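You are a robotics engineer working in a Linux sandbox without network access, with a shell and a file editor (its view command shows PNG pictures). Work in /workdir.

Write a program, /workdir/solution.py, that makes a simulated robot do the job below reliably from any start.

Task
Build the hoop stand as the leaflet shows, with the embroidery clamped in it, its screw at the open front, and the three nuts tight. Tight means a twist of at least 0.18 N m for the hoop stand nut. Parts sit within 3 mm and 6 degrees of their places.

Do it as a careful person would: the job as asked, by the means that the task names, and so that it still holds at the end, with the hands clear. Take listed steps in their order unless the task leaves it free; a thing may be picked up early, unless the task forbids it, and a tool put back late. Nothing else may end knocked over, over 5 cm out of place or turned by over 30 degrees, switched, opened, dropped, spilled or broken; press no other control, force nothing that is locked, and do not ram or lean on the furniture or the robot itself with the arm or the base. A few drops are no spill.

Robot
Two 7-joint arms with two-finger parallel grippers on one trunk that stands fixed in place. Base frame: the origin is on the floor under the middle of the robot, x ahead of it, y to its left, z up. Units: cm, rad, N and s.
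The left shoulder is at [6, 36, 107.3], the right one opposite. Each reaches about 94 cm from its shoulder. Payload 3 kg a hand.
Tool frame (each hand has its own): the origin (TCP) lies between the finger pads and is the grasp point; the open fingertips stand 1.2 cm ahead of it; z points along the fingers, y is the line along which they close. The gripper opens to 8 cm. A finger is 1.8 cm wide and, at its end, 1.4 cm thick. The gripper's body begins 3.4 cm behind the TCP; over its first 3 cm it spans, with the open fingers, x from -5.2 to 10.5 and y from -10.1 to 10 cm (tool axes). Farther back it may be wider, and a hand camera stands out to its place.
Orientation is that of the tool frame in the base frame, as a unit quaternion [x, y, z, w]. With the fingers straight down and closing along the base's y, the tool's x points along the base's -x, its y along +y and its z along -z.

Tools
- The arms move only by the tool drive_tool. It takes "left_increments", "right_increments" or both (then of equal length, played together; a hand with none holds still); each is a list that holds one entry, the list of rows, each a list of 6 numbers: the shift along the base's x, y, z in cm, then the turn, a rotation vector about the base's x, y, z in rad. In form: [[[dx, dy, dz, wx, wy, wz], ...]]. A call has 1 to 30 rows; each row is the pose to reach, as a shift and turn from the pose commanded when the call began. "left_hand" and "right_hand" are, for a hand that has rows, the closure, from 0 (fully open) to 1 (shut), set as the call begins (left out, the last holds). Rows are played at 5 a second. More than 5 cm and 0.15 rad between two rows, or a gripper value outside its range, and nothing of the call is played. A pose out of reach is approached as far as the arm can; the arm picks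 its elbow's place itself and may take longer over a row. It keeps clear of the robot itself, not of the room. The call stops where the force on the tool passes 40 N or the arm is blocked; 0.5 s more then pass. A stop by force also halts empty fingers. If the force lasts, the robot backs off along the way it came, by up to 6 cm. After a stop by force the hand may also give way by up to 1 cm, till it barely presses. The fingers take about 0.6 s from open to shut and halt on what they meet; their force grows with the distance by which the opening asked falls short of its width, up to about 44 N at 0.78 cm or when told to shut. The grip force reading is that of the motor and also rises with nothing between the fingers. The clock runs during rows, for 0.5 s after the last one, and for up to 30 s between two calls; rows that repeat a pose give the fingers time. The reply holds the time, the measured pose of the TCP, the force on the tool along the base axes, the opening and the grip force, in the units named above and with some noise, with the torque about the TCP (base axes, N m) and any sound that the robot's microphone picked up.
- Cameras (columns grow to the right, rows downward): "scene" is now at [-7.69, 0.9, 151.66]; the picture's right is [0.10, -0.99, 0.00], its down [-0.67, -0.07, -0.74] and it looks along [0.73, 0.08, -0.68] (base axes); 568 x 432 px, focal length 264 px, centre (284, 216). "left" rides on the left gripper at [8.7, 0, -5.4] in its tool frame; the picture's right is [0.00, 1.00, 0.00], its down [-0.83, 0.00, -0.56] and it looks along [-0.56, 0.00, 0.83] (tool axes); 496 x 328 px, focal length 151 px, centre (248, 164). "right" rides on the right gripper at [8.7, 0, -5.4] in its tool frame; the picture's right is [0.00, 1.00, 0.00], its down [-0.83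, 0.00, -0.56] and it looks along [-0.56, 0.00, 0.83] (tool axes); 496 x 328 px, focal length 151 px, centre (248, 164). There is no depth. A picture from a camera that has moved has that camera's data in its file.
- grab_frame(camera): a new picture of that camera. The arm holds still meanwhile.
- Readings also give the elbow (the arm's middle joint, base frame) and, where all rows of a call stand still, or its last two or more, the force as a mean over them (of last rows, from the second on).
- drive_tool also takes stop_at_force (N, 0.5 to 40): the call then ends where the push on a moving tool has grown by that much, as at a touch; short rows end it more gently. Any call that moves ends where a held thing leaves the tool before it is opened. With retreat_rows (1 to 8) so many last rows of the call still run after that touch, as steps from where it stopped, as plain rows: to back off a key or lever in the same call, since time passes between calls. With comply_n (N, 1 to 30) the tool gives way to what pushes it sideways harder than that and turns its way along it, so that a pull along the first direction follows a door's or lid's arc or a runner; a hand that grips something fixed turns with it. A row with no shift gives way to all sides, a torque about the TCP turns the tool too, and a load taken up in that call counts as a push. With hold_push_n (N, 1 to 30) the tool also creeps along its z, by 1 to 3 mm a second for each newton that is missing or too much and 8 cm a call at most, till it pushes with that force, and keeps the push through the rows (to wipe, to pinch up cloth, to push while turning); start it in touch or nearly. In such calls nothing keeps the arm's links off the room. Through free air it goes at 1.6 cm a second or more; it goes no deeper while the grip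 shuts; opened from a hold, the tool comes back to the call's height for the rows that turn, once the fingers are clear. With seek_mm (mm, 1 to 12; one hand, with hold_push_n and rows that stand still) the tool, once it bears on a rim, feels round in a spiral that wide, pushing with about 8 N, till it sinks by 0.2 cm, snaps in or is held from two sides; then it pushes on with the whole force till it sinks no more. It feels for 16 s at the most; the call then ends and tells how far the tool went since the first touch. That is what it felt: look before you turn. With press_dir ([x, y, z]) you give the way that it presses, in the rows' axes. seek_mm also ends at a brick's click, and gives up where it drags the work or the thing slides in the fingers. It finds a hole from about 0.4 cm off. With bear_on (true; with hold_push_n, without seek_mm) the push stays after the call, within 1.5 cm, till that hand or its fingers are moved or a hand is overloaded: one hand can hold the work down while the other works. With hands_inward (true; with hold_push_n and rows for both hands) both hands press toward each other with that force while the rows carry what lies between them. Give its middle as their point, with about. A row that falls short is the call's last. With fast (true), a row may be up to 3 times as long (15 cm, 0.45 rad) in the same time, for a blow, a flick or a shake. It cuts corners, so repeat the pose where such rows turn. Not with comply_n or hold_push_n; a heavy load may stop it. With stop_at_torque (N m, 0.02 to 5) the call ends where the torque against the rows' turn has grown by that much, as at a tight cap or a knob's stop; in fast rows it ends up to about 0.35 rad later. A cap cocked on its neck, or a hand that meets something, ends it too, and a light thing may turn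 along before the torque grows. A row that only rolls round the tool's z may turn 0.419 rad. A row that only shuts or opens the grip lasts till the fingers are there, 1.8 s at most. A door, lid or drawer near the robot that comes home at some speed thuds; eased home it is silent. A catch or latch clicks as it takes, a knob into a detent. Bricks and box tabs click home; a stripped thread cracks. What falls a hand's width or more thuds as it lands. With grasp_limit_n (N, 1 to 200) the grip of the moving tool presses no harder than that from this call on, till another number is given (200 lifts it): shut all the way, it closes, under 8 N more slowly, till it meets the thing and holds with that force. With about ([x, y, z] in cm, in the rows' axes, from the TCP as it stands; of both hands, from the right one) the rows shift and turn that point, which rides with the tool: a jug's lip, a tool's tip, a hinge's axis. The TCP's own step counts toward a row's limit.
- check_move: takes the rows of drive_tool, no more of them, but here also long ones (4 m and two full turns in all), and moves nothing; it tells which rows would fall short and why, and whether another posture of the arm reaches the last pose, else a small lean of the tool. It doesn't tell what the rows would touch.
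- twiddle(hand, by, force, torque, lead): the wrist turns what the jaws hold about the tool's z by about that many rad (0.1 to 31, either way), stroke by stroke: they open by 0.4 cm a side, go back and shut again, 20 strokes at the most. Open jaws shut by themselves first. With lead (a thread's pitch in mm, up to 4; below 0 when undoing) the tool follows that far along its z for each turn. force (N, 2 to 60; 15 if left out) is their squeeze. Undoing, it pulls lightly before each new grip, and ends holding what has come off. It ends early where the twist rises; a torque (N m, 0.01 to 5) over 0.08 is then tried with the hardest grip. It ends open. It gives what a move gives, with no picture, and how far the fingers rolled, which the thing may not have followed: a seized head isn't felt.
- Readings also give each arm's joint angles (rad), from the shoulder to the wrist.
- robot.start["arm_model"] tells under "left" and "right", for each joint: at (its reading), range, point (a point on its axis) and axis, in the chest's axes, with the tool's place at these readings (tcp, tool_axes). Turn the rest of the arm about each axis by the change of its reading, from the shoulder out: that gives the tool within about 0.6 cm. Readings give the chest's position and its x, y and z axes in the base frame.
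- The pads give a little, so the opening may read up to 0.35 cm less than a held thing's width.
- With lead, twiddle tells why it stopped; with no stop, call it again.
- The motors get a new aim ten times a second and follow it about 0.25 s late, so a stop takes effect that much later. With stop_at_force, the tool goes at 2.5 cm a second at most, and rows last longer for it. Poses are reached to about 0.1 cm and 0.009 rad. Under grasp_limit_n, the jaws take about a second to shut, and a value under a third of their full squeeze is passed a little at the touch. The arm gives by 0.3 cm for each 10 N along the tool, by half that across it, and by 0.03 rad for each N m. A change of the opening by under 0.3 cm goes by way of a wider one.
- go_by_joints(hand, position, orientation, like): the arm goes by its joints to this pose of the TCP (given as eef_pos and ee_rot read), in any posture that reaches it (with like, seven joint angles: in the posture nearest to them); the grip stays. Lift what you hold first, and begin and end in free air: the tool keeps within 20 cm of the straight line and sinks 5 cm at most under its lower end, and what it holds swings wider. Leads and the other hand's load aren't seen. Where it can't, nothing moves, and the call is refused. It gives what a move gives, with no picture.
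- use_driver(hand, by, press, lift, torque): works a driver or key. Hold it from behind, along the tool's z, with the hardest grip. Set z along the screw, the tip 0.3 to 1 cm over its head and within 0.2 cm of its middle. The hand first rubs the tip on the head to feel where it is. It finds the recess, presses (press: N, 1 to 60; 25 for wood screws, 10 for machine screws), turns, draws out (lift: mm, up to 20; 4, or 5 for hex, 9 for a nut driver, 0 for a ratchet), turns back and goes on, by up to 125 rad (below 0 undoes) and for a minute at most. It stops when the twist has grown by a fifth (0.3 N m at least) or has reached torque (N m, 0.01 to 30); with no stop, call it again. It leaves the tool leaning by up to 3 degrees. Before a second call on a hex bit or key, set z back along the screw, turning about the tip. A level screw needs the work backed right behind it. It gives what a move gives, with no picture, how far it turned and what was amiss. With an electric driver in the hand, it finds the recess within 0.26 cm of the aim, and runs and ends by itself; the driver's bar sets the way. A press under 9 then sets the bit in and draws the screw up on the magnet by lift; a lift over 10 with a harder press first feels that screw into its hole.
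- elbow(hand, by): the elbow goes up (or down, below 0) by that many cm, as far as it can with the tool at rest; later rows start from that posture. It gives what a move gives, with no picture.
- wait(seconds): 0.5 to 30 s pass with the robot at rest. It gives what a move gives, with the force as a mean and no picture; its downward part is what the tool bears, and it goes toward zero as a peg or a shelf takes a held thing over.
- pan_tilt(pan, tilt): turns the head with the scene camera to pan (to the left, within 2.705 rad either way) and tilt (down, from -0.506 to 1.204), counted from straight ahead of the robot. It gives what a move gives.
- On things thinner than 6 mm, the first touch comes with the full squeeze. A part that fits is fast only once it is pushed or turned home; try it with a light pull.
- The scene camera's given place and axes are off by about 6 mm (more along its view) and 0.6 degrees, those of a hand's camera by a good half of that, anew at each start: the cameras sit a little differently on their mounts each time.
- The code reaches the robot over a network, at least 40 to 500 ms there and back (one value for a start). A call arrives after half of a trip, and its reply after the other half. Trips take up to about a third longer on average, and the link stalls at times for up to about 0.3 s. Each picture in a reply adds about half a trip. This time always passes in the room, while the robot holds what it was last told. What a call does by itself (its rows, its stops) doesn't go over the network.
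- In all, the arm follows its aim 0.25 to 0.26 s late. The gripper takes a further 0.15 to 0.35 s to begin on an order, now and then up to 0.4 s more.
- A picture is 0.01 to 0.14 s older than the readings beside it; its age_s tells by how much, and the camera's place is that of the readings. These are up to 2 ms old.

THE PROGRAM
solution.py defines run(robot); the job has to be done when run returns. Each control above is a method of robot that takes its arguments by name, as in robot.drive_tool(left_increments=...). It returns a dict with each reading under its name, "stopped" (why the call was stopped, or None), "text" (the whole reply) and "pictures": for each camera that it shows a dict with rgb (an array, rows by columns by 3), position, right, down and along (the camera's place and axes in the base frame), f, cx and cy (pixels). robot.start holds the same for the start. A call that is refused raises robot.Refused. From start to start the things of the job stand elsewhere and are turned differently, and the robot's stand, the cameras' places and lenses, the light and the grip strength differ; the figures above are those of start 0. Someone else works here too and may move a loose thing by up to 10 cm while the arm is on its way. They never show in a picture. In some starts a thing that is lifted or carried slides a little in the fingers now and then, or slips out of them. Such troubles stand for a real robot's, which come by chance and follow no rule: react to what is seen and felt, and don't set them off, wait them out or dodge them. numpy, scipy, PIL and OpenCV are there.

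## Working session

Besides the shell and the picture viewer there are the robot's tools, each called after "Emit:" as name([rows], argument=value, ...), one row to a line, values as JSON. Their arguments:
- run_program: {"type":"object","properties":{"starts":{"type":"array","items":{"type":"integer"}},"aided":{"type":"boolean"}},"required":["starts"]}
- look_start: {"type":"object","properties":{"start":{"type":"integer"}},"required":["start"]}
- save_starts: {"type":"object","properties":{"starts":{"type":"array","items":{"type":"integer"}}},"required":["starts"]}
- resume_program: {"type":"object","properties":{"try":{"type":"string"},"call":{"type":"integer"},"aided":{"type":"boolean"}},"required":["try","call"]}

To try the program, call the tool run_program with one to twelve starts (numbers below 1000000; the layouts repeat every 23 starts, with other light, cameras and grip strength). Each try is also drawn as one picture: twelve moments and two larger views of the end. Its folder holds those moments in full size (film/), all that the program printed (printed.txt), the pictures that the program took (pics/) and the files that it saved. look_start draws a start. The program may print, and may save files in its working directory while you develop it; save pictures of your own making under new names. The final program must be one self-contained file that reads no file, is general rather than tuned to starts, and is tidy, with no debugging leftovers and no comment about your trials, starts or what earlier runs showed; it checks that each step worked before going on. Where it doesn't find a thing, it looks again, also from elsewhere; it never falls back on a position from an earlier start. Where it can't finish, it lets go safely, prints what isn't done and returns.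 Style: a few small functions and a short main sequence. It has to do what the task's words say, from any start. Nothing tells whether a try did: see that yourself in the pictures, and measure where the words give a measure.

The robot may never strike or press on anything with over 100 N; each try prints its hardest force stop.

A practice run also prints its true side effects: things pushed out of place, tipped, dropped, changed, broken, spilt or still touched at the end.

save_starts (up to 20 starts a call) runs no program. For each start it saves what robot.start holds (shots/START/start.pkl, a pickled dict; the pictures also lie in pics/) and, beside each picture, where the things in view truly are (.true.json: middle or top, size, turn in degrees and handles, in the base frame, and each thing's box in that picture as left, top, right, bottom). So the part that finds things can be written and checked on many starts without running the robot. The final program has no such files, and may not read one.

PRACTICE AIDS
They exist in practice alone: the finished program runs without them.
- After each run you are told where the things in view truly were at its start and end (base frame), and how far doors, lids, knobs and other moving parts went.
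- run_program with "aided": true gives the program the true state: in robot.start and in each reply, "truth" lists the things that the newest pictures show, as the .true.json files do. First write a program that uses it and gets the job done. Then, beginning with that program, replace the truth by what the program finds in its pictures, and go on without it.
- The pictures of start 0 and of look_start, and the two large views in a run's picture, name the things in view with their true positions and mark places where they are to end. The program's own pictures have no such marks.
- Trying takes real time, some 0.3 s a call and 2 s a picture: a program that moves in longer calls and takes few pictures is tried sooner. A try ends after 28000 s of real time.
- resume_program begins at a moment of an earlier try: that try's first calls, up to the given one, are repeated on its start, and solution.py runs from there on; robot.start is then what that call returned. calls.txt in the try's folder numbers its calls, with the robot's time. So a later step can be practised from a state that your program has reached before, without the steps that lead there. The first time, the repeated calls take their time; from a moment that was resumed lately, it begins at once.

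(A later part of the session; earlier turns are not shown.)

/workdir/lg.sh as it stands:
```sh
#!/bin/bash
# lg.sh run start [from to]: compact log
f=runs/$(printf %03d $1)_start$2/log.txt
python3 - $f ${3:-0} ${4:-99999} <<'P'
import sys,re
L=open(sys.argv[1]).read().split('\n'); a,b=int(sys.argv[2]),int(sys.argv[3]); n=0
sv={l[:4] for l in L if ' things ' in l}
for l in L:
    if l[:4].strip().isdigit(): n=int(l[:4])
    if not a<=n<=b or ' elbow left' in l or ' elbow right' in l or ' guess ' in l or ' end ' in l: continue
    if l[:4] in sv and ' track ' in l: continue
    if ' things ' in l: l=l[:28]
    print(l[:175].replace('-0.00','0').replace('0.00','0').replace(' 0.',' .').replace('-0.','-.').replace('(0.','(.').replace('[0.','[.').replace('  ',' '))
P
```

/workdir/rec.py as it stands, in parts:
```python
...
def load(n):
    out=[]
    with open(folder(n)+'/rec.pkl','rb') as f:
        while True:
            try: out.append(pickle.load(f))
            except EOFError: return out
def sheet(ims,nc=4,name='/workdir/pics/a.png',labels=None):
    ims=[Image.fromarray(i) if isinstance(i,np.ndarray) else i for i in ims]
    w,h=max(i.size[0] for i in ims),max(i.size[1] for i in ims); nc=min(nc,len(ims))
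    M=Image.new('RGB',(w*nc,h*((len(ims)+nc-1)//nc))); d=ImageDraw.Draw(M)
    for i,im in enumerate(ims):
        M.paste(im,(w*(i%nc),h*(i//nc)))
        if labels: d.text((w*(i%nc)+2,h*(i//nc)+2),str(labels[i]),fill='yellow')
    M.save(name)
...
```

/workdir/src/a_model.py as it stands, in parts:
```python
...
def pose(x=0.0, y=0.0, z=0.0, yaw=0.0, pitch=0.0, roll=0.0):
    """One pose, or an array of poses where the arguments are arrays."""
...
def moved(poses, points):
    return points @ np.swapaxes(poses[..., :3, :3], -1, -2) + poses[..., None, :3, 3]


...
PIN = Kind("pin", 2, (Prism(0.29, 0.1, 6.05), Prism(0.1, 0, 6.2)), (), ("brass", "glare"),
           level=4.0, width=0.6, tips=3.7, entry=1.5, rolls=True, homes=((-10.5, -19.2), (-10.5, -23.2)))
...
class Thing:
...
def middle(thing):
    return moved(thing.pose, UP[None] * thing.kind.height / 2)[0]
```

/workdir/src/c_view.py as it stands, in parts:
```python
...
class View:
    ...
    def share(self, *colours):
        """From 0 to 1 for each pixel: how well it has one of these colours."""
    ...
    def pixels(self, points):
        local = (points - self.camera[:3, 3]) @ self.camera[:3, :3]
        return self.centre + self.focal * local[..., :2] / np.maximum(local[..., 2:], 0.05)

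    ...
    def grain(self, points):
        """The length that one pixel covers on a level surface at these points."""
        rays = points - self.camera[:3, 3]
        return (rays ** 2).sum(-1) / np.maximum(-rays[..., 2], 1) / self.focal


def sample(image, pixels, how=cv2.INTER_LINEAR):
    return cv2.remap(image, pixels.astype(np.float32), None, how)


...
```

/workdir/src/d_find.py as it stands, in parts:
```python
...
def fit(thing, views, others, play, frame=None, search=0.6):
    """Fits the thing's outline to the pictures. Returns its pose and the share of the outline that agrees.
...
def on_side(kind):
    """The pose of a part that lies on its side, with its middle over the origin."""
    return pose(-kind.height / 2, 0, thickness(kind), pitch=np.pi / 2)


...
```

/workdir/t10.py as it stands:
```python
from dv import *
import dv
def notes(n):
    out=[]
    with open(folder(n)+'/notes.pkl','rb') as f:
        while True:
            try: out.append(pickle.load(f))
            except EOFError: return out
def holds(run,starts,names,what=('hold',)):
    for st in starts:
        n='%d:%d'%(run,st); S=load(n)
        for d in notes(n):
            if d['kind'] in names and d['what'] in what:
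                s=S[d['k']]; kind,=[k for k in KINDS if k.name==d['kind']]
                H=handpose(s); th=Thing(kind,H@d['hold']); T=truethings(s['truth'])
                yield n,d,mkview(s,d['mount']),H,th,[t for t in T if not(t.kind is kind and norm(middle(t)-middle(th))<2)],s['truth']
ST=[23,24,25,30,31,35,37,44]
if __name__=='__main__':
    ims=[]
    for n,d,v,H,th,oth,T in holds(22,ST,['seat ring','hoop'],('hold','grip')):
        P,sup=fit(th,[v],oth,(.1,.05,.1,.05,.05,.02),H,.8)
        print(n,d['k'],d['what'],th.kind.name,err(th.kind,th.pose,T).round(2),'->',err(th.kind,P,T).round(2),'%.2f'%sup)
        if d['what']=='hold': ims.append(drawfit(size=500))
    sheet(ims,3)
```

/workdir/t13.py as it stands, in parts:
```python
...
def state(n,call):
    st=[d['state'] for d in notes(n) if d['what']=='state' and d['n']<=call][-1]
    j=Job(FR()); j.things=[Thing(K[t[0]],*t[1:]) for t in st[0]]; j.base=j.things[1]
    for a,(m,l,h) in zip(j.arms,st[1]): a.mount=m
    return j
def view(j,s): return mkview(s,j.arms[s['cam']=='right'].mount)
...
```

```bash
cd /workdir; sed -i "s/if not a<=n<=b or/if not a<=n<=b or ' elbow left' in l or ' elbow right' in l or/" lg.sh; ./lg.sh 32 116 | cut -c1-110 | uniq | awk '!/ over /' | head -130
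```

```text
 25  45s p8 cal 528 094 [ .08 -.08 .3 -.  .  . ]
 48  91s p15 cal 800 .0137 [-.06 .42 .16 .  .  -. ]
 48  91s p15 things 17 bo
 48  91s p15 slide [222.89 216.02 216.02] [-6.5 3.  . ]
 48  91s p15 plan right [70.97 -18.23 77.40 .26 0 0] [70.38 -18.62 77.40 .26 0 0] 2.00
 48  91s p15 plan right [70.97 -18.23 77.40 .26 0 0] [70.38 -7.62 77.40 .26 0 0] 2.00
 48  91s p15 plan right [70.97 -18.23 77.40 .26 0 0] [70.38 -12.62 77.40 .26 0 0] 2.00
 48  91s p15 plan right [70.97 -18.23 77.40 .26 0 0] [72.38 -21.62 77.40 .26 0 0] 2.00
 48  91s p15 plan right [70.97 -18.23 77.40 .26 0 0] [71.38 -25.62 77.40 .26 0 0] 2.00
 52  126s p16 track blue reel [70.99 -18.14 75.00] moved .09 sup .67 
 56  134s p16 held gripped blue reel w 2.54 elbow [ 34. -30. 123.] settle 
 57  138s p16 held lifted blue reel w 2.54 elbow [ 32. -31. 127.] settle 
 62  154s p17 down blue reel [.03 -.03 .06] f [-.5 .7 1.3] w 2.54 
 64  159s p17 slide [216.02 216.02 216.02] [-6.5 3.  . ]
 70  179s p18 track base [83.66 -7.47 75.01] moved .08 sup .86 
 73  185s p19 track base [83.75 -7.43 75.01] moved .10 sup .96 
 80  204s p21 track base [77.86 -4.66 75.02] moved .65 sup .93 
 80  204s p21 step pin [6.70 9.00 .50] -----------
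 80  204s p21 plan left [65.55 -26.65 80.20 -.79 -.60 0] [84.91 4.06 80.71 -.04 -.60 0] 1.66
 84  216s p22 track pin [65.60 -26.80 75.00] moved .16 sup .83 
 88  223s p22 held gripped pin w .55 elbow [ 28. 12. 110.] settle 
 89  227s p22 held lifted pin w .55 elbow [ 27. 13. 118.] settle 
 93  235s p23 track base [77.84 -4.71 75.01] moved .05 sup .41 
 95  241s p24 track base [77.83 -4.66 75.02] moved .02 sup .17 
Looking again: the stand is not where it was
 98  248s p25 hold pin sup .83 -> .83 shift [0 .01 0] rot [-.04 -.02 .02] old new 
 101  256s p25 down pin [-.01 -.03 1.32] f [-.1 .4 .5] w .55 
 105  266s p25 down pin [0 .03 1.32] f [-.6 -.2 1.2] w .55 
 109  276s p25 down pin [-.06 -.04 1.34] f [-.2 .4 1.8] w .55 
 112  285s p25 down pin [.04 -.06 .01] f [1.2 .4 1.5] w .55 
 155  373s p39 things 17 bo
 155  373s p39 step pin [6.70 9.00 .50] -----------
 155  373s p39 plan left [65.50 -26.71 80.20 -.79 -.60 0] [84.90 4.02 80.70 -.04 -.60 0] 1.66
 161  401s p40 track pin [65.55 -26.84 75.00] moved .13 sup .83 
 165  409s p40 held gripped pin w .53 elbow [ 31. 14. 109.] settle 
 166  413s p40 held lifted pin w .53 elbow [ 30. 16. 118.] settle 
 168 STOP stopped in row 10 (left hand): the held thing left the tool; the commanded pose is now the measured 
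Looking again: a part has slipped out of the fingers
 211  503s p54 things 16 bo
 211  503s p54 step pin [6.70 9.00 .50] -----------
 211  503s p54 plan right [65.56 -30.66 80.19 -.52 .75 0] [84.92 4.02 80.70 3.62 .75 0] 1.28
 216  530s p55 track pin [65.51 -30.65 75.00] moved .05 sup .88 
 220  538s p55 held gripped pin w .52 elbow [ 36. -35. 119.] settle 
 221  542s p55 held lifted pin w .52 elbow [ 36. -36. 120.] settle 
 227  559s p56 track base [77.89 -4.65 75.01] moved .06 sup .93 
 228  559s p57 hold pin sup 0 -> 0 shift [0 0 0] rot [0 0 0] old new 
 231  568s p57 down pin [-.05 -.05 1.44] f [-.8 -.6 .4] w .52 
 235  578s p57 down pin [-.06 .07 1.42] f [-.7 .4 -1.1] w .52 
 239  587s p57 down pin [.04 -.06 1.53] f [ . -.5 .6] w .52 
 242  594s p57 down pin [0 0 1.41] f [ . -.4 .2] w .52 
 245  599s p57 down pin [-.04 -.07 1.43] f [ .1 .7 -.4] w .52 
 248  605s p57 down pin [.06 .05 1.52] f [-.8 -.1 . ] w .52 
 251  610s p57 down pin [.06 .04 1.52] f [-.4 .4 .8] w .52 
 254  616s p57 down pin [-.05 .07 .06] f [ .6 -.1 .6] w .52 
 257  621s p58 track pin [85.29 4.11 75.51] moved .50 sup .44 
 257  621s p58 placed pin seen [-.14 -.12 0] 
Looking again: the pin is not in its place
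 304  715s p72 things 16 bo
 304  715s p72 step pin [6.70 -9.00 .50] -----------
Looking again: no pin is in sight and within reach
 348  819s p86 things 16 bo
 348  819s p86 step pin [6.70 -9.00 .50] -----------
Looking again: no pin is in sight and within reach
 394  924s p100 things 16 b
 394  924s p100 step pin [6.70 -9.00 .50] -----------
Looking again: no pin is in sight and within reach
 439 1026s p114 things 16 b
 439 1026s p114 step pin [6.70 -9.00 .50] -----------
Looking again: no pin is in sight and within reach
 486 1130s p128 things 16 b
 486 1130s p128 step pin [6.70 -9.00 .50] -----------
Looking again: no pin is in sight and within reach
Not done: a pin is not built in; a purple reel is not built in; a blue reel is not built in; a leg is not buil
```

```bash
cd /workdir; cat rec.py dv.py; python3 rec.py 32:116 18,23,24,75,77,78 1 3
```

```text
import pickle,sys,glob
import numpy as np
from PIL import Image, ImageDraw
def folder(n): return glob.glob('/workdir/runs/%03d_start%s'%(int(str(n).split(':')[0]),(str(n).split(':')+['*'])[1]))[0]
def load(n):
    out=[]
    with open(folder(n)+'/rec.pkl','rb') as f:
        while True:
            try: out.append(pickle.load(f))
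            except EOFError: return out
def sheet(ims,nc=4,name='/workdir/pics/a.png',labels=None):
    ims=[Image.fromarray(i) if isinstance(i,np.ndarray) else i for i in ims]
    w,h=max(i.size[0] for i in ims),max(i.size[1] for i in ims); nc=min(nc,len(ims))
    M=Image.new('RGB',(w*nc,h*((len(ims)+nc-1)//nc))); d=ImageDraw.Draw(M)
    for i,im in enumerate(ims):
        M.paste(im,(w*(i%nc),h*(i//nc)))
        if labels: d.text((w*(i%nc)+2,h*(i//nc)+2),str(labels[i]),fill='yellow')
    M.save(name)
if __name__=='__main__':
    S=load(sys.argv[1]); ks=eval('np.r_[%s]'%sys.argv[2]); z=float(sys.argv[3]) if len(sys.argv)>3 else 1; nc=int(sys.argv[4]) if len(sys.argv)>4 else 3
    sheet([Image.fromarray(S[k]['pic']['rgb']).rotate(180).resize((int(496*z),int(328*z)),Image.LANCZOS) for k in ks],nc,labels=[f"{k} n{S[k]['n']} {S[k]['cam']} {S[k]['tag']}" for k in ks])
import sys,time,os,pickle
from rec import *
np.set_printoptions(suppress=True,precision=3,linewidth=170)
def DBG(*a): print(*a)
for f in sorted(glob.glob('/workdir/src/*.py')): exec(compile(open(f).read(),f,'exec'))
SUR=['19:%d'%s for s in [92, 96, 98, 99, 104, 106, 107, 108, 109, 111, 113, 114]]+['18:100']
def handpose(s):
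    T=pose(*s['last'][s['cam']+'_eef_pos']); T[:3,:3]=Rotation.from_quat(s['last'][s['cam']+'_ee_rot']).as_matrix(); return T
def mkview(s,mount=np.eye(4)): return View(s['pic'],handpose(s),s['last'][s['cam']+'_width'],mount)
def alltruth(S):
    T={}
    for s in S:
        for t in s['truth']:
            if not any(k[0]==t['name'] and norm(np.array(k[1])-t['centre'])<.5 for k in T): T[(t['name'],tuple(t['centre']))]=t
    return list(T.values())
def trueboard(S):
    T=alltruth(S); p=np.mean([t['centre'] for t in T if 'pin' in t['name']],0); l=np.mean([t['centre'] for t in T if 'leg' in t['name']],0)
    return pose(p[0],p[1],75,heading(l-p)-np.pi/2)@pose(10.5,21.2,0)
def mounts(n,S):
    f=folder(n)+'/mounts.pkl'
    if not os.path.exists(f):
        pickle.dump({c:calibrate([mkview(s) for s in S if s['cam']==c],trueboard(S)) for c in ('left','right')},open(f,'wb'))
    return pickle.load(open(f,'rb'))
def views(n):
    S=load(n); M=mounts(n,S); return S,[mkview(s,M[s['cam']]) for s in S]
FITS=[]
def DBGFIT(l): FITS[:]=[l]
def drawfit(k=0,size=300,l=None):
    l=l or FITS[0]; view,points,normals,found,worth,_=l['seen'][k]
    px=view.pixels(moved(l['trials'][0],points)); c=(px.min(0)+px.max(0))/2; h=(px.max(0)-px.min(0)).max()/2+6; z=size/2/h
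    A=np.array([[-z,0,size/2+z*c[0]],[0,-z,size/2+z*c[1]]]); im=cv2.warpAffine(view.rgb,A,(size,size),flags=cv2.INTER_CUBIC).clip(0,255).astype(np.uint8)
    for p,q,w in zip(px@A[:,:2].T+A[:,2],found@A[:,:2].T+A[:,2],worth):
        cv2.line(im,tuple(p.round().astype(int)),tuple(q.round().astype(int)) if w>.2 else tuple(p.round().astype(int)),(0,255,255) if w>.5 else (255,0,0))
    return im
NAMES={'base':'stand base','pin':'pin','purple reel':'purple','blue reel':'blue','leg':'leg','seat ring':'ring','hoop':'beaded','disc':'disc','nut':'stand nut'}

def err(kind,P,T):
    """error of pose P against nearest truth: dx,dy,dz,dyaw(deg),dtilt"""
    best=None
    for t in T:
        if NAMES[kind.name] not in t['name']: continue
        y=np.radians(t['yaw']+90); c=np.array(t['centre'],float)
        c[:2]+=np.array([np.cos(y),np.sin(y)])*{'seat ring':-.95,'hoop':.6}.get(kind.name,0)
        d=moved(P,np.array([[0,0,kind.height/2]]))[0]-c
        e=np.r_[d,np.degrees(wrapped(heading(P[:2,0])-y,2*np.pi/kind.folds)) if kind.folds else 0,np.degrees(np.arccos(min(1,P[2,2])))-t['tilt']]
        if best is None or norm(d)<norm(best[:3]): best=e
    return best if best is not None else np.full(5,99.)
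def runviews(n):
    """views of a run of the real program (mounts from its first survey)"""
    S=load(n); f=folder(n)+'/mounts.pkl'
    if not os.path.exists(f):
        b=find_board([mkview(s) for s in S[2:16]]).pose
        pickle.dump(({c:calibrate([mkview(s) for s in S[2:16] if s['cam']==c],b) for c in ('left','right')},b),open(f,'wb'))
    M,b=pickle.load(open(f,'rb')); return S,(lambda k:mkview(S[k],M[S[k]['cam']])),Thing(BOARD,b)
def truethings(T):
    out=[]
    for kind in KINDS:
        for t in T:
            if NAMES[kind.name] in t['name']:
                y=np.radians(t['yaw']+90); c=np.array(t['centre'],float); c[:2]+=np.array([np.cos(y),np.sin(y)])*{'seat ring':-.95,'hoop':.6}.get(kind.name,0)
                th=Thing(kind,pose(*c,y,np.pi/2*(t['tilt']>45))@pose(z=-kind.height/2)); out.append(th)
    return out
```

View /workdir/pics/a.png

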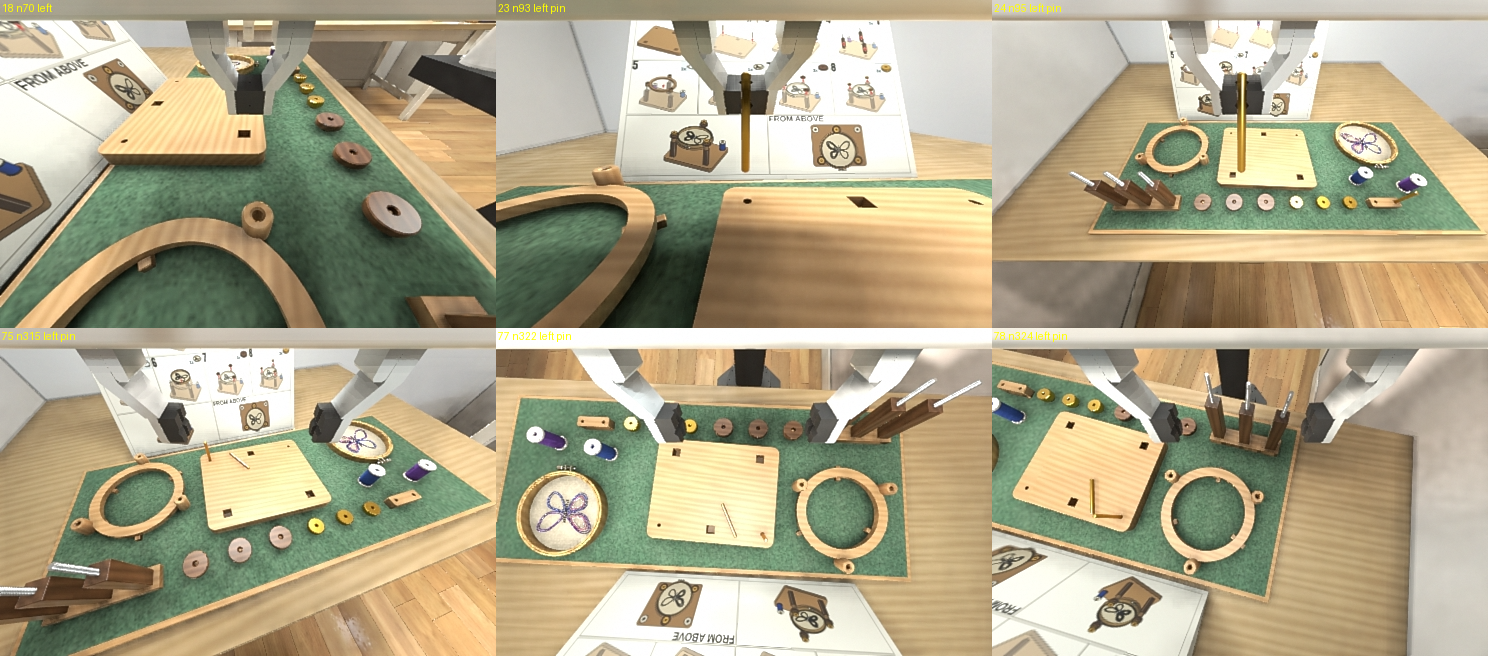

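```bash
cd /workdir; ./lg.sh 32 127 215 | cut -c1-120 | head -24; echo; ./lg.sh 32 130 | cut -c1-120 | awk '!/ over /' | grep -A60 "step disc" | grep -v "^--" | head -70; grep -B3 "hoop is not where" runs/032_start123/log.txt | cut -c1-140
```

```text
 218  503s p52 track hoop [82.26 -10.80 75.02] moved .05 sup .37 
Looking again: the hoop is not where it was
 262  587s p66 things 17 bo
 262  587s p66 step hoop [-2.07 0 10.97] -----------
 262  587s p66 plan right [75.64 -13.54 76.61 -1.17 0 0] [78.72 -14.06 76.60 .10 0 0] 1.95
 262  587s p66 plan left [71.45 -3.89 76.72 -2.00 -.15 0] [80.32 8.04 87.69 -.16 -.15 0] 1.89
 268  604s p67 track hoop [82.24 -10.78 75.01] moved .07 sup .41 
Looking again: the hoop is not where it was
 311  686s p81 things 17 bo
 311  686s p81 step hoop [-2.07 0 10.97] -----------
 311  686s p81 plan right [75.66 -13.55 76.61 -1.17 0 0] [78.72 -14.06 76.60 .10 0 0] 1.95
 311  686s p81 plan left [71.45 -3.89 76.72 -2.00 -.15 0] [80.32 8.04 87.68 -.16 -.15 0] 1.89
 316  700s p82 track hoop [82.27 -10.79 75.02] moved .06 sup .36 
Looking again: the hoop is not where it was
 359  782s p96 things 17 bo
 359  782s p96 step hoop [-2.07 0 10.97] -----------
 359  782s p96 plan right [75.65 -13.56 76.61 -1.17 0 0] [78.72 -14.06 76.60 .10 0 0] 1.95
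 359  782s p96 plan left [71.45 -3.89 76.72 -2.00 -.15 0] [80.32 8.03 87.69 -.16 -.15 0] 1.89
 364  797s p97 track hoop [82.25 -10.80 75.01] moved .07 sup .40 
Looking again: the hoop is not where it was
 408  881s p111 things 17 b
 408  881s p111 step hoop [-2.07 0 10.97] -----------
 408  881s p111 plan right [75.63 -13.55 76.61 -1.17 0 0] [78.72 -14.06 76.60 .10 0 0] 1.95
 408  881s p111 plan left [71.45 -3.89 76.72 -2.00 -.15 0] [80.31 8.01 87.68 -.16 -.15 0] 1.89

 391  913s p84 step disc [6.73 0 12.35] -----------
 391  913s p84 plan left [69.84 22.52 76.92 .01 -.45 0] [88.81 15.70 88.68 -.01 -.45 0] 1.55
 395  924s p85 track disc [69.76 22.56 75.60] moved .09 sup .89 
 399  932s p85 held gripped disc w 3.56 elbow [ 32. 27. 125.] settle 
 400  935s p85 held lifted disc w 3.56 elbow [ 29. 28. 129.] settle 
 402  940s p86 track base [82.08 15.74 75.00] moved .03 sup .04 
 402  940s p86 track hoop [79.99 16.13 85.97] moved .27 sup .46 
 406  949s p87 down disc [.05 -.02 .35] f [-.1 -.5 .2] w 3.56 
 409  953s p88 track disc [88.63 15.76 87.35] moved .24 sup .66 
 409  953s p88 placed disc seen [.05 -.02 0] 
 411  957s p89 track base [82.10 15.89 75.00] moved .11 sup .81 
 411  957s p89 step disc [-6.47 -7.62 12.35] -----------
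 411  957s p89 plan right [76.31 -4.41 76.61 .53 -.30 0] [75.55 8.33 88.97 .77 -.30 0] 1.77
 414  966s p90 track disc [76.38 -4.46 75.00] moved .09 sup .92 
 418  974s p90 held gripped disc w 3.4 elbow [ 34. -22. 117.] settle 
 419  977s p90 held lifted disc w 3.41 elbow [ 32. -23. 122.] settle 
 421  982s p91 track base [82.07 15.83 75.00] moved .07 sup .73 
 425  990s p92 down disc [0 -.04 .31] f [-.5 .6 .1] w 3.41 
 428  994s p93 track disc [75.56 8.26 87.35] moved .04 sup .83 
 428  994s p93 placed disc seen [0 -.04 0] 
 430  998s p94 track base [82.08 15.78 75.00] moved .11 sup .82 
 430  998s p94 step disc [-6.47 7.62 12.35] -----------
 430  998s p94 plan left [67.53 -16.56 76.61 -.78 -.30 0] [75.69 23.47 88.97 -.80 -.30 0] 1.76
 435 1012s p95 track disc [67.46 -16.45 75.00] moved .13 sup .27 
Looking again: the disc is not where it was
 477 1090s p109 things 17 b
 477 1090s p109 step disc [-6.47 7.62 12.35] -----------
 477 1090s p109 plan left [67.45 -16.56 76.61 -.78 -.30 0] [75.72 23.52 88.96 -.80 -.30 0] 1.76
 483 1106s p110 track disc [67.45 -16.50 75.00] moved .06 sup .20 
Looking again: the disc is not where it was
 526 1186s p124 things 17 b
 526 1186s p124 step disc [-6.47 7.62 12.35] -----------
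 526 1186s p124 plan left [67.46 -16.57 76.61 -.78 -.30 0] [75.71 23.53 88.96 -.80 -.30 0] 1.76
 532 1202s p125 track disc [67.46 -16.50 75.00] moved .07 sup .21 
Looking again: the disc is not where it was
 574 1281s p139 things 17 b
 574 1281s p139 step disc [-6.47 7.62 12.35] -----------
 574 1281s p139 plan left [67.46 -16.56 76.61 -.78 -.30 0] [75.72 23.54 88.96 -.80 -.30 0] 1.76
 580 1297s p140 track disc [67.43 -16.47 75.00] moved .10 sup .19 
Looking again: the disc is not where it was
 623 1376s p154 things 17 b
 623 1376s p154 step disc [-6.47 7.62 12.35] -----------
 623 1376s p154 plan left [67.44 -16.56 76.61 -.78 -.30 0] [75.71 23.54 88.96 -.80 -.30 0] 1.76
 630 1394s p155 track disc [67.46 -16.47 75.00] moved .09 sup .20 
Looking again: the disc is not where it was
Not done: a disc is not built in; a nut is not built in; a nut is not built in; a nut is not built in

 247   663s p52 held gripped leg w 0.5  elbow [ 28.  36. 131.] settle 
 248   667s p52 held lifted leg w 0.5  elbow [ 24.  37. 135.] settle 
 251   676s p53 gone hoop [1.00 0.35 35.07]
Looking again: the hoop is not where it was
```

```bash
cd /workdir; ./lg.sh 32 129 | cut -c1-120 | awk '!/ over /' | grep -A200 "step nut" | awk '/ down /{n++; if(n>7) next} !/ down /{n=0} {print}' | head -90;  grep -B3 "pin is not where" runs/032_start118/log.txt | cut -c1-140
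```

```text
 467 1091s p110 step nut [6.73 0 13.80] -----------
 467 1091s p110 plan right [70.48 -21.51 76.77 .52 -.45 0] [89.00 -12.80 90.57 .26 -.45 0] 1.46
 470 1097s p111 track nut [70.52 -21.46 75.00] moved .06 sup .81 
 474 1104s p111 held gripped nut w 2.51 elbow [ 34. -33. 125.] settle 
 475 1107s p111 held lifted nut w 2.51 elbow [ 30. -34. 129.] settle 
 478 1114s p112 track base [82.31 -12.77 75.00] moved .04 sup .09 
 478 1114s p112 track hoop [80.31 -12.78 85.97] moved .11 sup .45 
 481 1119s p113 down nut [.05 .10 .14] f [-.3 .2 .3] w 2.51 
 484 1124s p113 down nut [.01 -.01 -.02] f [ .2 .9 -.4] w 2.51 
 487 1129s p114 track nut [89.07 -12.75 88.80] moved .09 sup .88 
 487 1129s p114 placed nut seen [.01 -.01 0] 
 489 1132s p115 track base [82.28 -12.78 75.00] moved .02 sup .81 
 489 1132s p115 step nut [-6.47 7.62 13.80] -----------
 489 1132s p115 plan left [76.07 7.28 76.71 -.52 -.30 0] [75.84 -5.13 90.51 -.53 -.30 0] 1.88
 492 1142s p116 track nut [76.10 7.25 75.00] moved .04 sup .80 
 496 1149s p116 held gripped nut w 2.53 elbow [ 33. 22. 118.] settle 
 497 1153s p116 held lifted nut w 2.53 elbow [ 31. 22. 123.] settle 
 498 STOP stopped in row 10 (left hand): the held thing left the tool; the commanded pose is now the measured one
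Looking again: a part has slipped out of the fingers
 541 1234s p130 things 17 b
 541 1234s p130 step nut [-6.47 7.62 13.80] -----------
 541 1234s p130 plan left [76.20 11.82 76.71 -.26 -.30 0] [75.87 -5.10 90.51 -.53 -.30 0] 1.88
 546 1248s p131 track nut [75.83 11.92 74.99] moved .38 sup .62 
 550 1256s p131 held gripped nut w 2.5 elbow [ 35. 28. 120.] settle 
 551 1259s p131 held lifted nut w 2.5 elbow [ 33. 29. 125.] settle 
 553 1264s p132 track base [82.30 -12.73 75.00] moved .02 sup .72 
 556 1269s p133 down nut [.18 -.01 .14] f [-1.4 .9 1. ] w 2.5 
 559 1274s p133 down nut [0 .09 -.55] f [ 1.1 -.6 1.5] w 2.5 
 562 1279s p134 track nut [75.75 -5.05 88.80] moved .12 sup .48 
 562 1279s p134 placed nut seen [0 .09 0] 
Looking again: the nut is not in its place
 606 1357s p148 things 16 b
 606 1357s p148 step nut [-6.47 7.62 13.80] -----------
 606 1357s p148 plan right [67.29 -35.61 76.50 0 0 0] [75.88 -5.10 90.30 .52 0 0] 1.99
 610 1367s p149 track nut [67.29 -35.62 75.00] moved 0 sup .87 
 614 1375s p149 held gripped nut w 2.48 elbow [ 33. -35. 127.] settle 
 615 1378s p149 held lifted nut w 2.48 elbow [ 30. -35. 130.] settle 
 618 1385s p150 track base [82.34 -12.71 75.00] moved .04 sup .55 
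 621 1389s p151 down nut [.01 .05 .83] f [.2 .4 .6] w 2.48 
 624 1393s p151 down nut [-.01 .02 .83] f [ .1 -.7 .6] w 2.48 
 627 1398s p151 down nut [.10 .06 .81] f [-.2 -.1 1.1] w 2.48 
 630 1402s p151 down nut [.01 -.04 .83] f [.9 .6 .7] w 2.48 
 633 1406s p151 down nut [.05 0 .82] f [ .5 -.7 1.4] w 2.48 
 636 1410s p151 down nut [-.14 -.01 .83] f [.2 .1 1.7] w 2.48 
 639 1415s p151 down nut [.06 -.01 .81] f [.4 .2 .2] w 2.48 
Looking again: the nut does not go onto its stud
 682 1483s p152 down nut [-.04 .08 0] f [-.4 .1 .3] w 2.48 
 727 1567s p166 things 16 b
 727 1567s p166 step nut [-6.47 7.62 13.80] -----------
 727 1567s p166 plan right [67.21 -35.62 76.50 0 0 0] [75.87 -5.09 90.30 .52 0 0] 1.99
 731 1578s p167 track nut [67.20 -35.62 75.00] moved .01 sup .87 
 735 1585s p167 held gripped nut w 2.47 elbow [ 32. -32. 126.] settle 
 736 1588s p167 held lifted nut w 2.47 elbow [ 29. -32. 130.] settle 
 739 1596s p168 track base [82.33 -12.69 75.00] moved .06 sup .58 
 742 1600s p169 down nut [-.04 -.13 .72] f [-.7 -.7 .8] w 2.47 
 745 1604s p169 down nut [.07 .01 .71] f [ .2 .2 -.2] w 2.47 
 748 1608s p169 down nut [.02 .04 .70] f [-.8 .5 -.2] w 2.47 
 751 1613s p169 down nut [.07 .07 .70] f [-.7 -.1 .6] w 2.47 
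 754 1617s p169 down nut [-.11 .06 .71] f [-.1 .1 .7] w 2.47 
 757 1622s p169 down nut [.06 .06 .70] f [ . -.3 .5] w 2.47 
 760 1626s p169 down nut [.04 -.02 .71] f [ .6 -.6 1. ] w 2.47 
Looking again: the nut does not go onto its stud
 803 1697s p170 down nut [.07 .14 -.10] f [ . -.3 -.1] w 2.46 
 848 1781s p184 things 16 b
 848 1781s p184 step nut [-6.47 7.62 13.80] -----------
 848 1781s p184 plan right [67.16 -35.46 76.50 0 0 0] [75.88 -5.08 90.30 .52 0 0] 1.99
 852 1791s p185 track nut [67.15 -35.46 75.00] moved .01 sup .84 
 856 1798s p185 held gripped nut w 2.45 elbow [ 33. -33. 126.] settle 
 857 1802s p185 held lifted nut w 2.45 elbow [ 29. -33. 130.] settle 
 860 1809s p186 track base [82.34 -12.72 75.00] moved .03 sup .57 
 863 1813s p187 down nut [.07 .04 .82] f [-1.  .5 .5] w 2.45 
 866 1817s p187 down nut [.03 -.01 .81] f [-.7 .7 .9] w 2.45 
 869 1821s p187 down nut [.03 -.02 .80] f [.5 .4 .6] w 2.45 
 872 1826s p187 down nut [-.03 -.03 .80] f [-.2 -.2 .8] w 2.45 
 875 1830s p187 down nut [.03 -.02 .81] f [-.3 .2 .6] w 2.45 
 878 1834s p187 down nut [.01 .09 .79] f [ . -.2 -.9] w 2.45 
 881 1839s p187 down nut [.03 .01 .80] f [.3 .6 .5] w 2.45 
Looking again: the nut does not go onto its stud
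 923 1906s p188 down nut [.01 -.04 -.03] f [ . -.3 .2] w 2.45 
Not done: a nut is not built in; a nut is not built in; a nut is not tight

  64   155s p19 plan left [65.54 -26.64 80.19 -3.67 0.75 0.00] [84.77 4.26 80.70 -2.92 0.75 -0.00] 1.58
  67   165s p19 elbow left [ 32.  21. 121.] [ 30.  19. 121.]
  69   169s p20 track pin [65.43 -26.67 75.00] moved 0.11 sup 0.44  
Looking again: the pin is not where it was
--
 119   285s p34 elbow left [ 26.  22. 129.] [ 26.  22. 129.]
 121   290s p34 elbow left [ 31.  17. 116.] [ 30.  16. 116.]
 122   290s p35 track pin [65.50 -26.63 75.00] moved 0.02 sup 0.29  
Looking again: the pin is not where it was
--
 173   405s p49 elbow left [ 27.  22. 128.] [ 27.  22. 128.]
 175   410s p49 elbow left [ 31.  17. 116.] [ 30.  16. 117.]
 176   410s p50 track pin [65.55 -26.61 75.00] moved 0.01 sup 0.32  
Looking again: the pin is not where it was
```

```bash
cd /workdir; python3 - <<'P'
from rec import *
L=[('32:127',52),('32:130',95),('32:118',35),('32:129',131),('32:129',134),('32:123',53)]
sheet([Image.fromarray(load(n)[k]['pic']['rgb']).rotate(180) for n,k in L],3,labels=L)
P
```

```text
(no output)
```

View /workdir/pics/a.png

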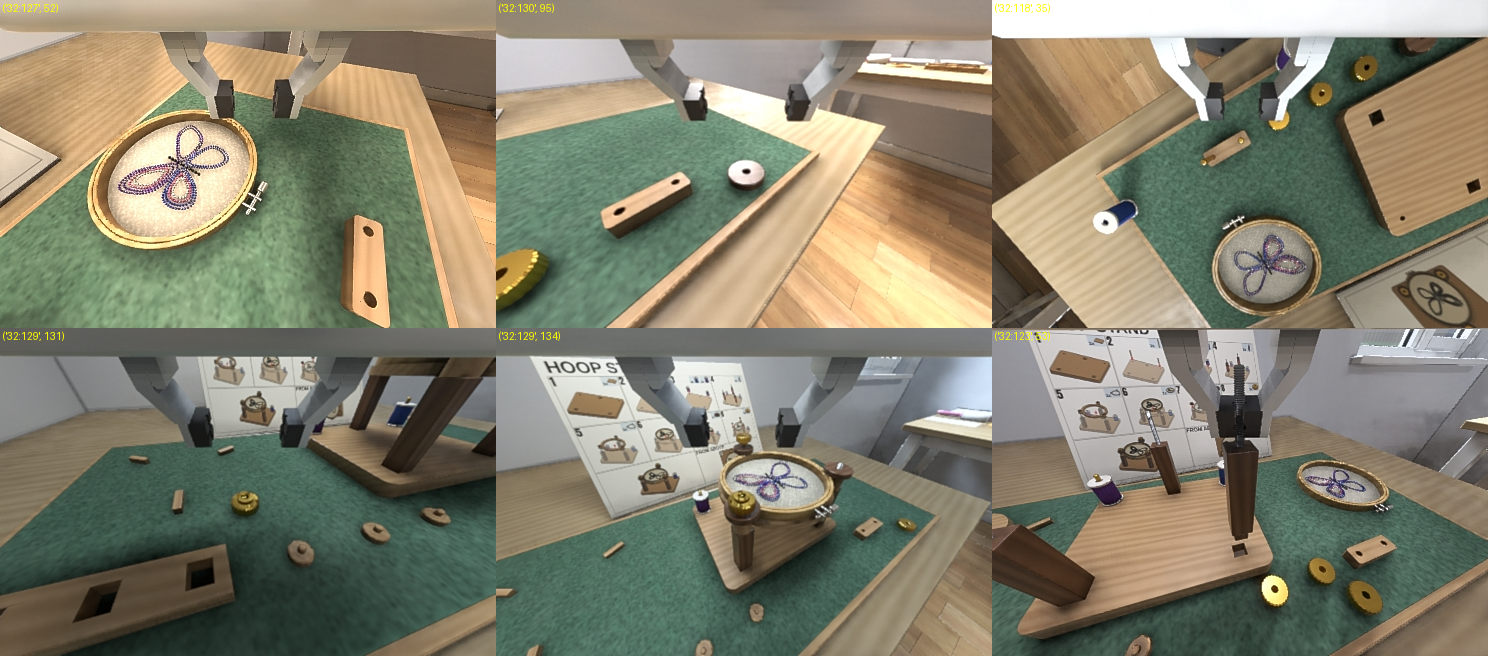

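```bash
cd /workdir; grep " guess pin" runs/032_start116/log.txt | awk '$1==211 || $1==348' | cut -c1-100; cat > t18.py <<'E'
# colours along the lying pin and on the base in start 116
from t13 import *
S=load('32:116'); j=state('32:116',348)
P=pose(82.7,-1.8,77.29,np.radians(25))
for s in S[73:87]:
    v=view(j,s); pts=moved(P,np.c_[np.linspace(-2,2,9),np.zeros(9),np.zeros(9)]); out=s['cam']
    for q in (pts,pts+[0,-5,-.29]):
        px=v.pixels(q)[None]; r,g,b=np.median(np.log(sample(cv2.GaussianBlur(v.even,(0,0),.6),px)[0]+1e-6),0)
        out+='  rg %.2f bg %.2f g %.2f raw %s brass %.2f glare %.2f pale %.2f |'%(r-g,b-g,g,np.median(sample(v.rgb,px)[0],0).round(),*[sample(v.share(c),px).mean() for c in('brass','glare','pale wood')])
    th=Thing(PIN,pose(82.7,-1.8,77,np.radians(25))@on_side(PIN))
    print(out,'%.2f'%v.grain(pts[4]),'sup %.2f'%fit(th,[v],j.things,(.3,.3,.01,.05,0,0),pose(*middle(th)),.4)[1])
E
export OMP_NUM_THREADS=1; python3 t18.py
```

```text
 211   503s p54 guess pin [65.55 -30.65 75.00] moved 0.00 sup 0.91  
 211   503s p54 guess pin [65.55 -30.65 75.00] moved 0.00 sup 0.91  
 211   503s p54 guess pin [65.45 -26.63 75.00] moved 0.00 sup 0.16  
 211   503s p54 guess pin [84.12 -13.96 75.51] moved 0.00 sup 0.15  
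 211   503s p54 guess pin [84.94 4.01 75.51] moved 0.00 sup 0.14  
 211   503s p54 guess pin [65.55 -30.65 75.00] moved 0.00 sup 0.91  
 211   503s p54 guess pin [76.03 25.66 75.00] moved 0.00 sup 0.37  
 211   503s p54 guess pin [89.47 18.66 75.00] moved 0.00 sup 0.26  
 211   503s p54 guess pin [61.55 -13.59 76.23] moved 0.00 sup 0.19 lying 
 211   503s p54 guess pin [61.52 -13.57 76.24] moved 0.00 sup 0.18 lying 
 211   503s p54 guess pin [61.55 -13.60 76.19] moved 0.00 sup 0.18 lying 
 211   503s p54 guess pin [61.53 -13.57 76.18] moved 0.00 sup 0.18 lying 
 211   503s p54 guess pin [61.89 -25.13 77.29] moved 0.00 sup 0.21 lying 
 211   503s p54 guess pin [61.89 -25.15 77.29] moved 0.00 sup 0.21 lying 
 211   503s p54 guess pin [61.91 -25.16 77.29] moved 0.00 sup 0.20 lying 
 211   503s p54 guess pin [61.93 -25.17 77.29] moved 0.00 sup 0.19 lying 
 211   503s p54 guess pin [65.00 -17.07 76.24] moved 0.00 sup 0.22 lying 
 211   503s p54 guess pin [69.92 -24.08 76.26] moved 0.00 sup 0.20 lying 
 211   503s p54 guess pin [65.56 -11.59 77.29] moved 0.00 sup 0.17 lying 
 211   503s p54 guess pin [65.55 -30.65 75.00] moved 0.00 sup 0.92  
 211   503s p54 guess pin [67.13 -15.13 75.79] moved 0.00 sup 0.13  
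 348   819s p86 guess pin [65.12 -26.08 75.00] moved 0.00 sup 0.17  
 348   819s p86 guess pin [84.11 -13.95 75.51] moved 0.00 sup 0.16  
 348   819s p86 guess pin [65.59 -30.65 75.00] moved 0.00 sup 0.11  
 348   819s p86 guess pin [84.88 3.99 75.00] moved 0.00 sup 0.74  
 348   819s p86 guess pin [76.26 25.57 75.00] moved 0.00 sup 0.40  
 348   819s p86 guess pin [89.33 18.62 75.00] moved 0.00 sup 0.27  
 348   819s p86 guess pin [66.88 -21.77 76.38] moved 0.00 sup 0.19 lying 
 348   819s p86 guess pin [62.19 -25.21 77.29] moved 0.00 sup 0.17 lying 
 348   819s p86 guess pin [61.68 -13.67 76.23] moved 0.00 sup 0.17 lying 
 348   819s p86 guess pin [61.66 -13.63 76.23] moved 0.00 sup 0.16 lying 
 348   819s p86 guess pin [64.38 -21.85 77.29] moved 0.00 sup 0.20 lying 
 348   819s p86 guess pin [62.19 -25.34 77.29] moved 0.00 sup 0.18 lying 
 348   819s p86 guess pin [62.21 -25.34 77.29] moved 0.00 sup 0.17 lying 
 348   819s p86 guess pin [66.77 -21.74 77.90] moved 0.00 sup 0.12 lying 
 348   819s p86 guess pin [66.48 -16.68 77.29] moved 0.00 sup 0.27 lying 
 348   819s p86 guess pin [64.60 -20.35 77.29] moved 0.00 sup 0.26 lying 
 348   819s p86 guess pin [65.39 -11.57 76.27] moved 0.00 sup 0.14 lying 
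 348   819s p86 guess pin [84.87 3.98 77.00] moved 0.00 sup 0.57  
 348   819s p86 guess pin [66.80 -15.23 77.00] moved 0.00 sup 0.12  
left  rg 0.44 bg -0.13 g -0.00 raw [162. 129.  79.] brass 0.05 glare 0.08 pale 0.12 |  rg 0.29 bg -0.08 g 0.50 raw [254. 244. 177.] brass 0.00 glare 0.98 pale 0.00 | 0.55 sup 0.28
left  rg 0.51 bg -0.69 g 0.11 raw [177. 133.  44.] brass 0.83 glare 0.07 pale 0.04 |  rg 0.00 bg 0.00 g -13.82 raw [0. 0. 0.] brass 0.00 glare 0.00 pale 0.00 | 0.24 sup 0.83
left  rg 0.36 bg 0.05 g 0.24 raw [178. 154. 124.] brass 0.00 glare 0.38 pale 0.32 |  rg 0.33 bg -0.07 g 0.55 raw [255. 235. 172.] brass 0.00 glare 0.99 pale 0.16 | 0.31 sup 0.53
left  rg 0.38 bg -0.07 g 0.33 raw [184. 158. 113.] brass 0.00 glare 0.55 pale 0.46 |  rg 0.33 bg -0.08 g 0.62 raw [255. 234. 171.] brass 0.00 glare 1.00 pale 0.24 | 0.34 sup 0.74
left  rg 0.31 bg 0.05 g 0.43 raw [233. 221. 185.] brass 0.00 glare 0.82 pale 0.10 |  rg 0.27 bg -0.00 g 0.58 raw [255. 251. 197.] brass 0.00 glare 1.00 pale 0.00 | 0.18 sup 0.39
left  rg 0.52 bg -0.74 g -0.04 raw [158. 116.  36.] brass 0.97 glare 0.03 pale 0.01 |  rg 0.42 bg -0.08 g 0.50 raw [255. 216. 159.] brass 0.00 glare 0.96 pale 0.96 | 0.34 sup 0.83
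left  rg 0.48 bg -0.25 g -0.04 raw [152. 115.  63.] brass 0.49 glare 0.07 pale 0.18 |  rg 0.39 bg -0.07 g 0.50 raw [254. 220. 160.] brass 0.00 glare 0.95 pale 0.82 | 0.32 sup 0.69
right  rg 0.39 bg 0.04 g 0.40 raw [200. 189. 161.] brass 0.00 glare 0.71 pale 0.45 |  rg 0.46 bg -0.08 g 0.49 raw [225. 198. 147.] brass 0.00 glare 0.98 pale 1.00 | 0.74 sup 0.68
right  rg 0.00 bg 0.00 g -13.82 raw [0. 0. 0.] brass 0.00 glare 0.00 pale 0.00 |  rg 0.00 bg 0.00 g -13.82 raw [0. 0. 0.] brass 0.00 glare 0.00 pale 0.00 | 0.33 sup 0.00
right  rg 0.37 bg -0.23 g 0.50 raw [200. 194. 125.] brass 0.00 glare 0.96 pale 0.63 |  rg 0.45 bg -0.07 g 0.52 raw [209. 183. 136.] brass 0.00 glare 1.00 pale 1.00 | 0.37 sup 0.65
right  rg 0.37 bg 0.17 g -0.79 raw [46. 45. 42.] brass 0.00 glare 0.00 pale 0.00 |  rg 0.45 bg -0.03 g 0.22 raw [146. 129.  99.] brass 0.00 glare 0.00 pale 0.00 | 0.52 sup 0.00
right  rg 0.38 bg -0.16 g 0.75 raw [204. 196. 135.] brass 0.00 glare 1.00 pale 0.69 |  rg 0.44 bg -0.03 g 0.61 raw [177. 157. 122.] brass 0.00 glare 1.00 pale 1.00 | 0.23 sup 0.57
right  rg 0.37 bg -0.04 g 0.60 raw [213. 205. 158.] brass 0.00 glare 0.98 pale 0.69 |  rg 0.46 bg -0.08 g 0.50 raw [197. 171. 126.] brass 0.00 glare 0.95 pale 1.00 | 0.52 sup 0.67
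right  rg 0.40 bg -0.01 g 0.44 raw [200. 187. 153.] brass 0.00 glare 0.84 pale 0.78 |  rg 0.45 bg -0.08 g 0.47 raw [206. 180. 133.] brass 0.00 glare 0.90 pale 1.00 | 0.49 sup 0.70
```

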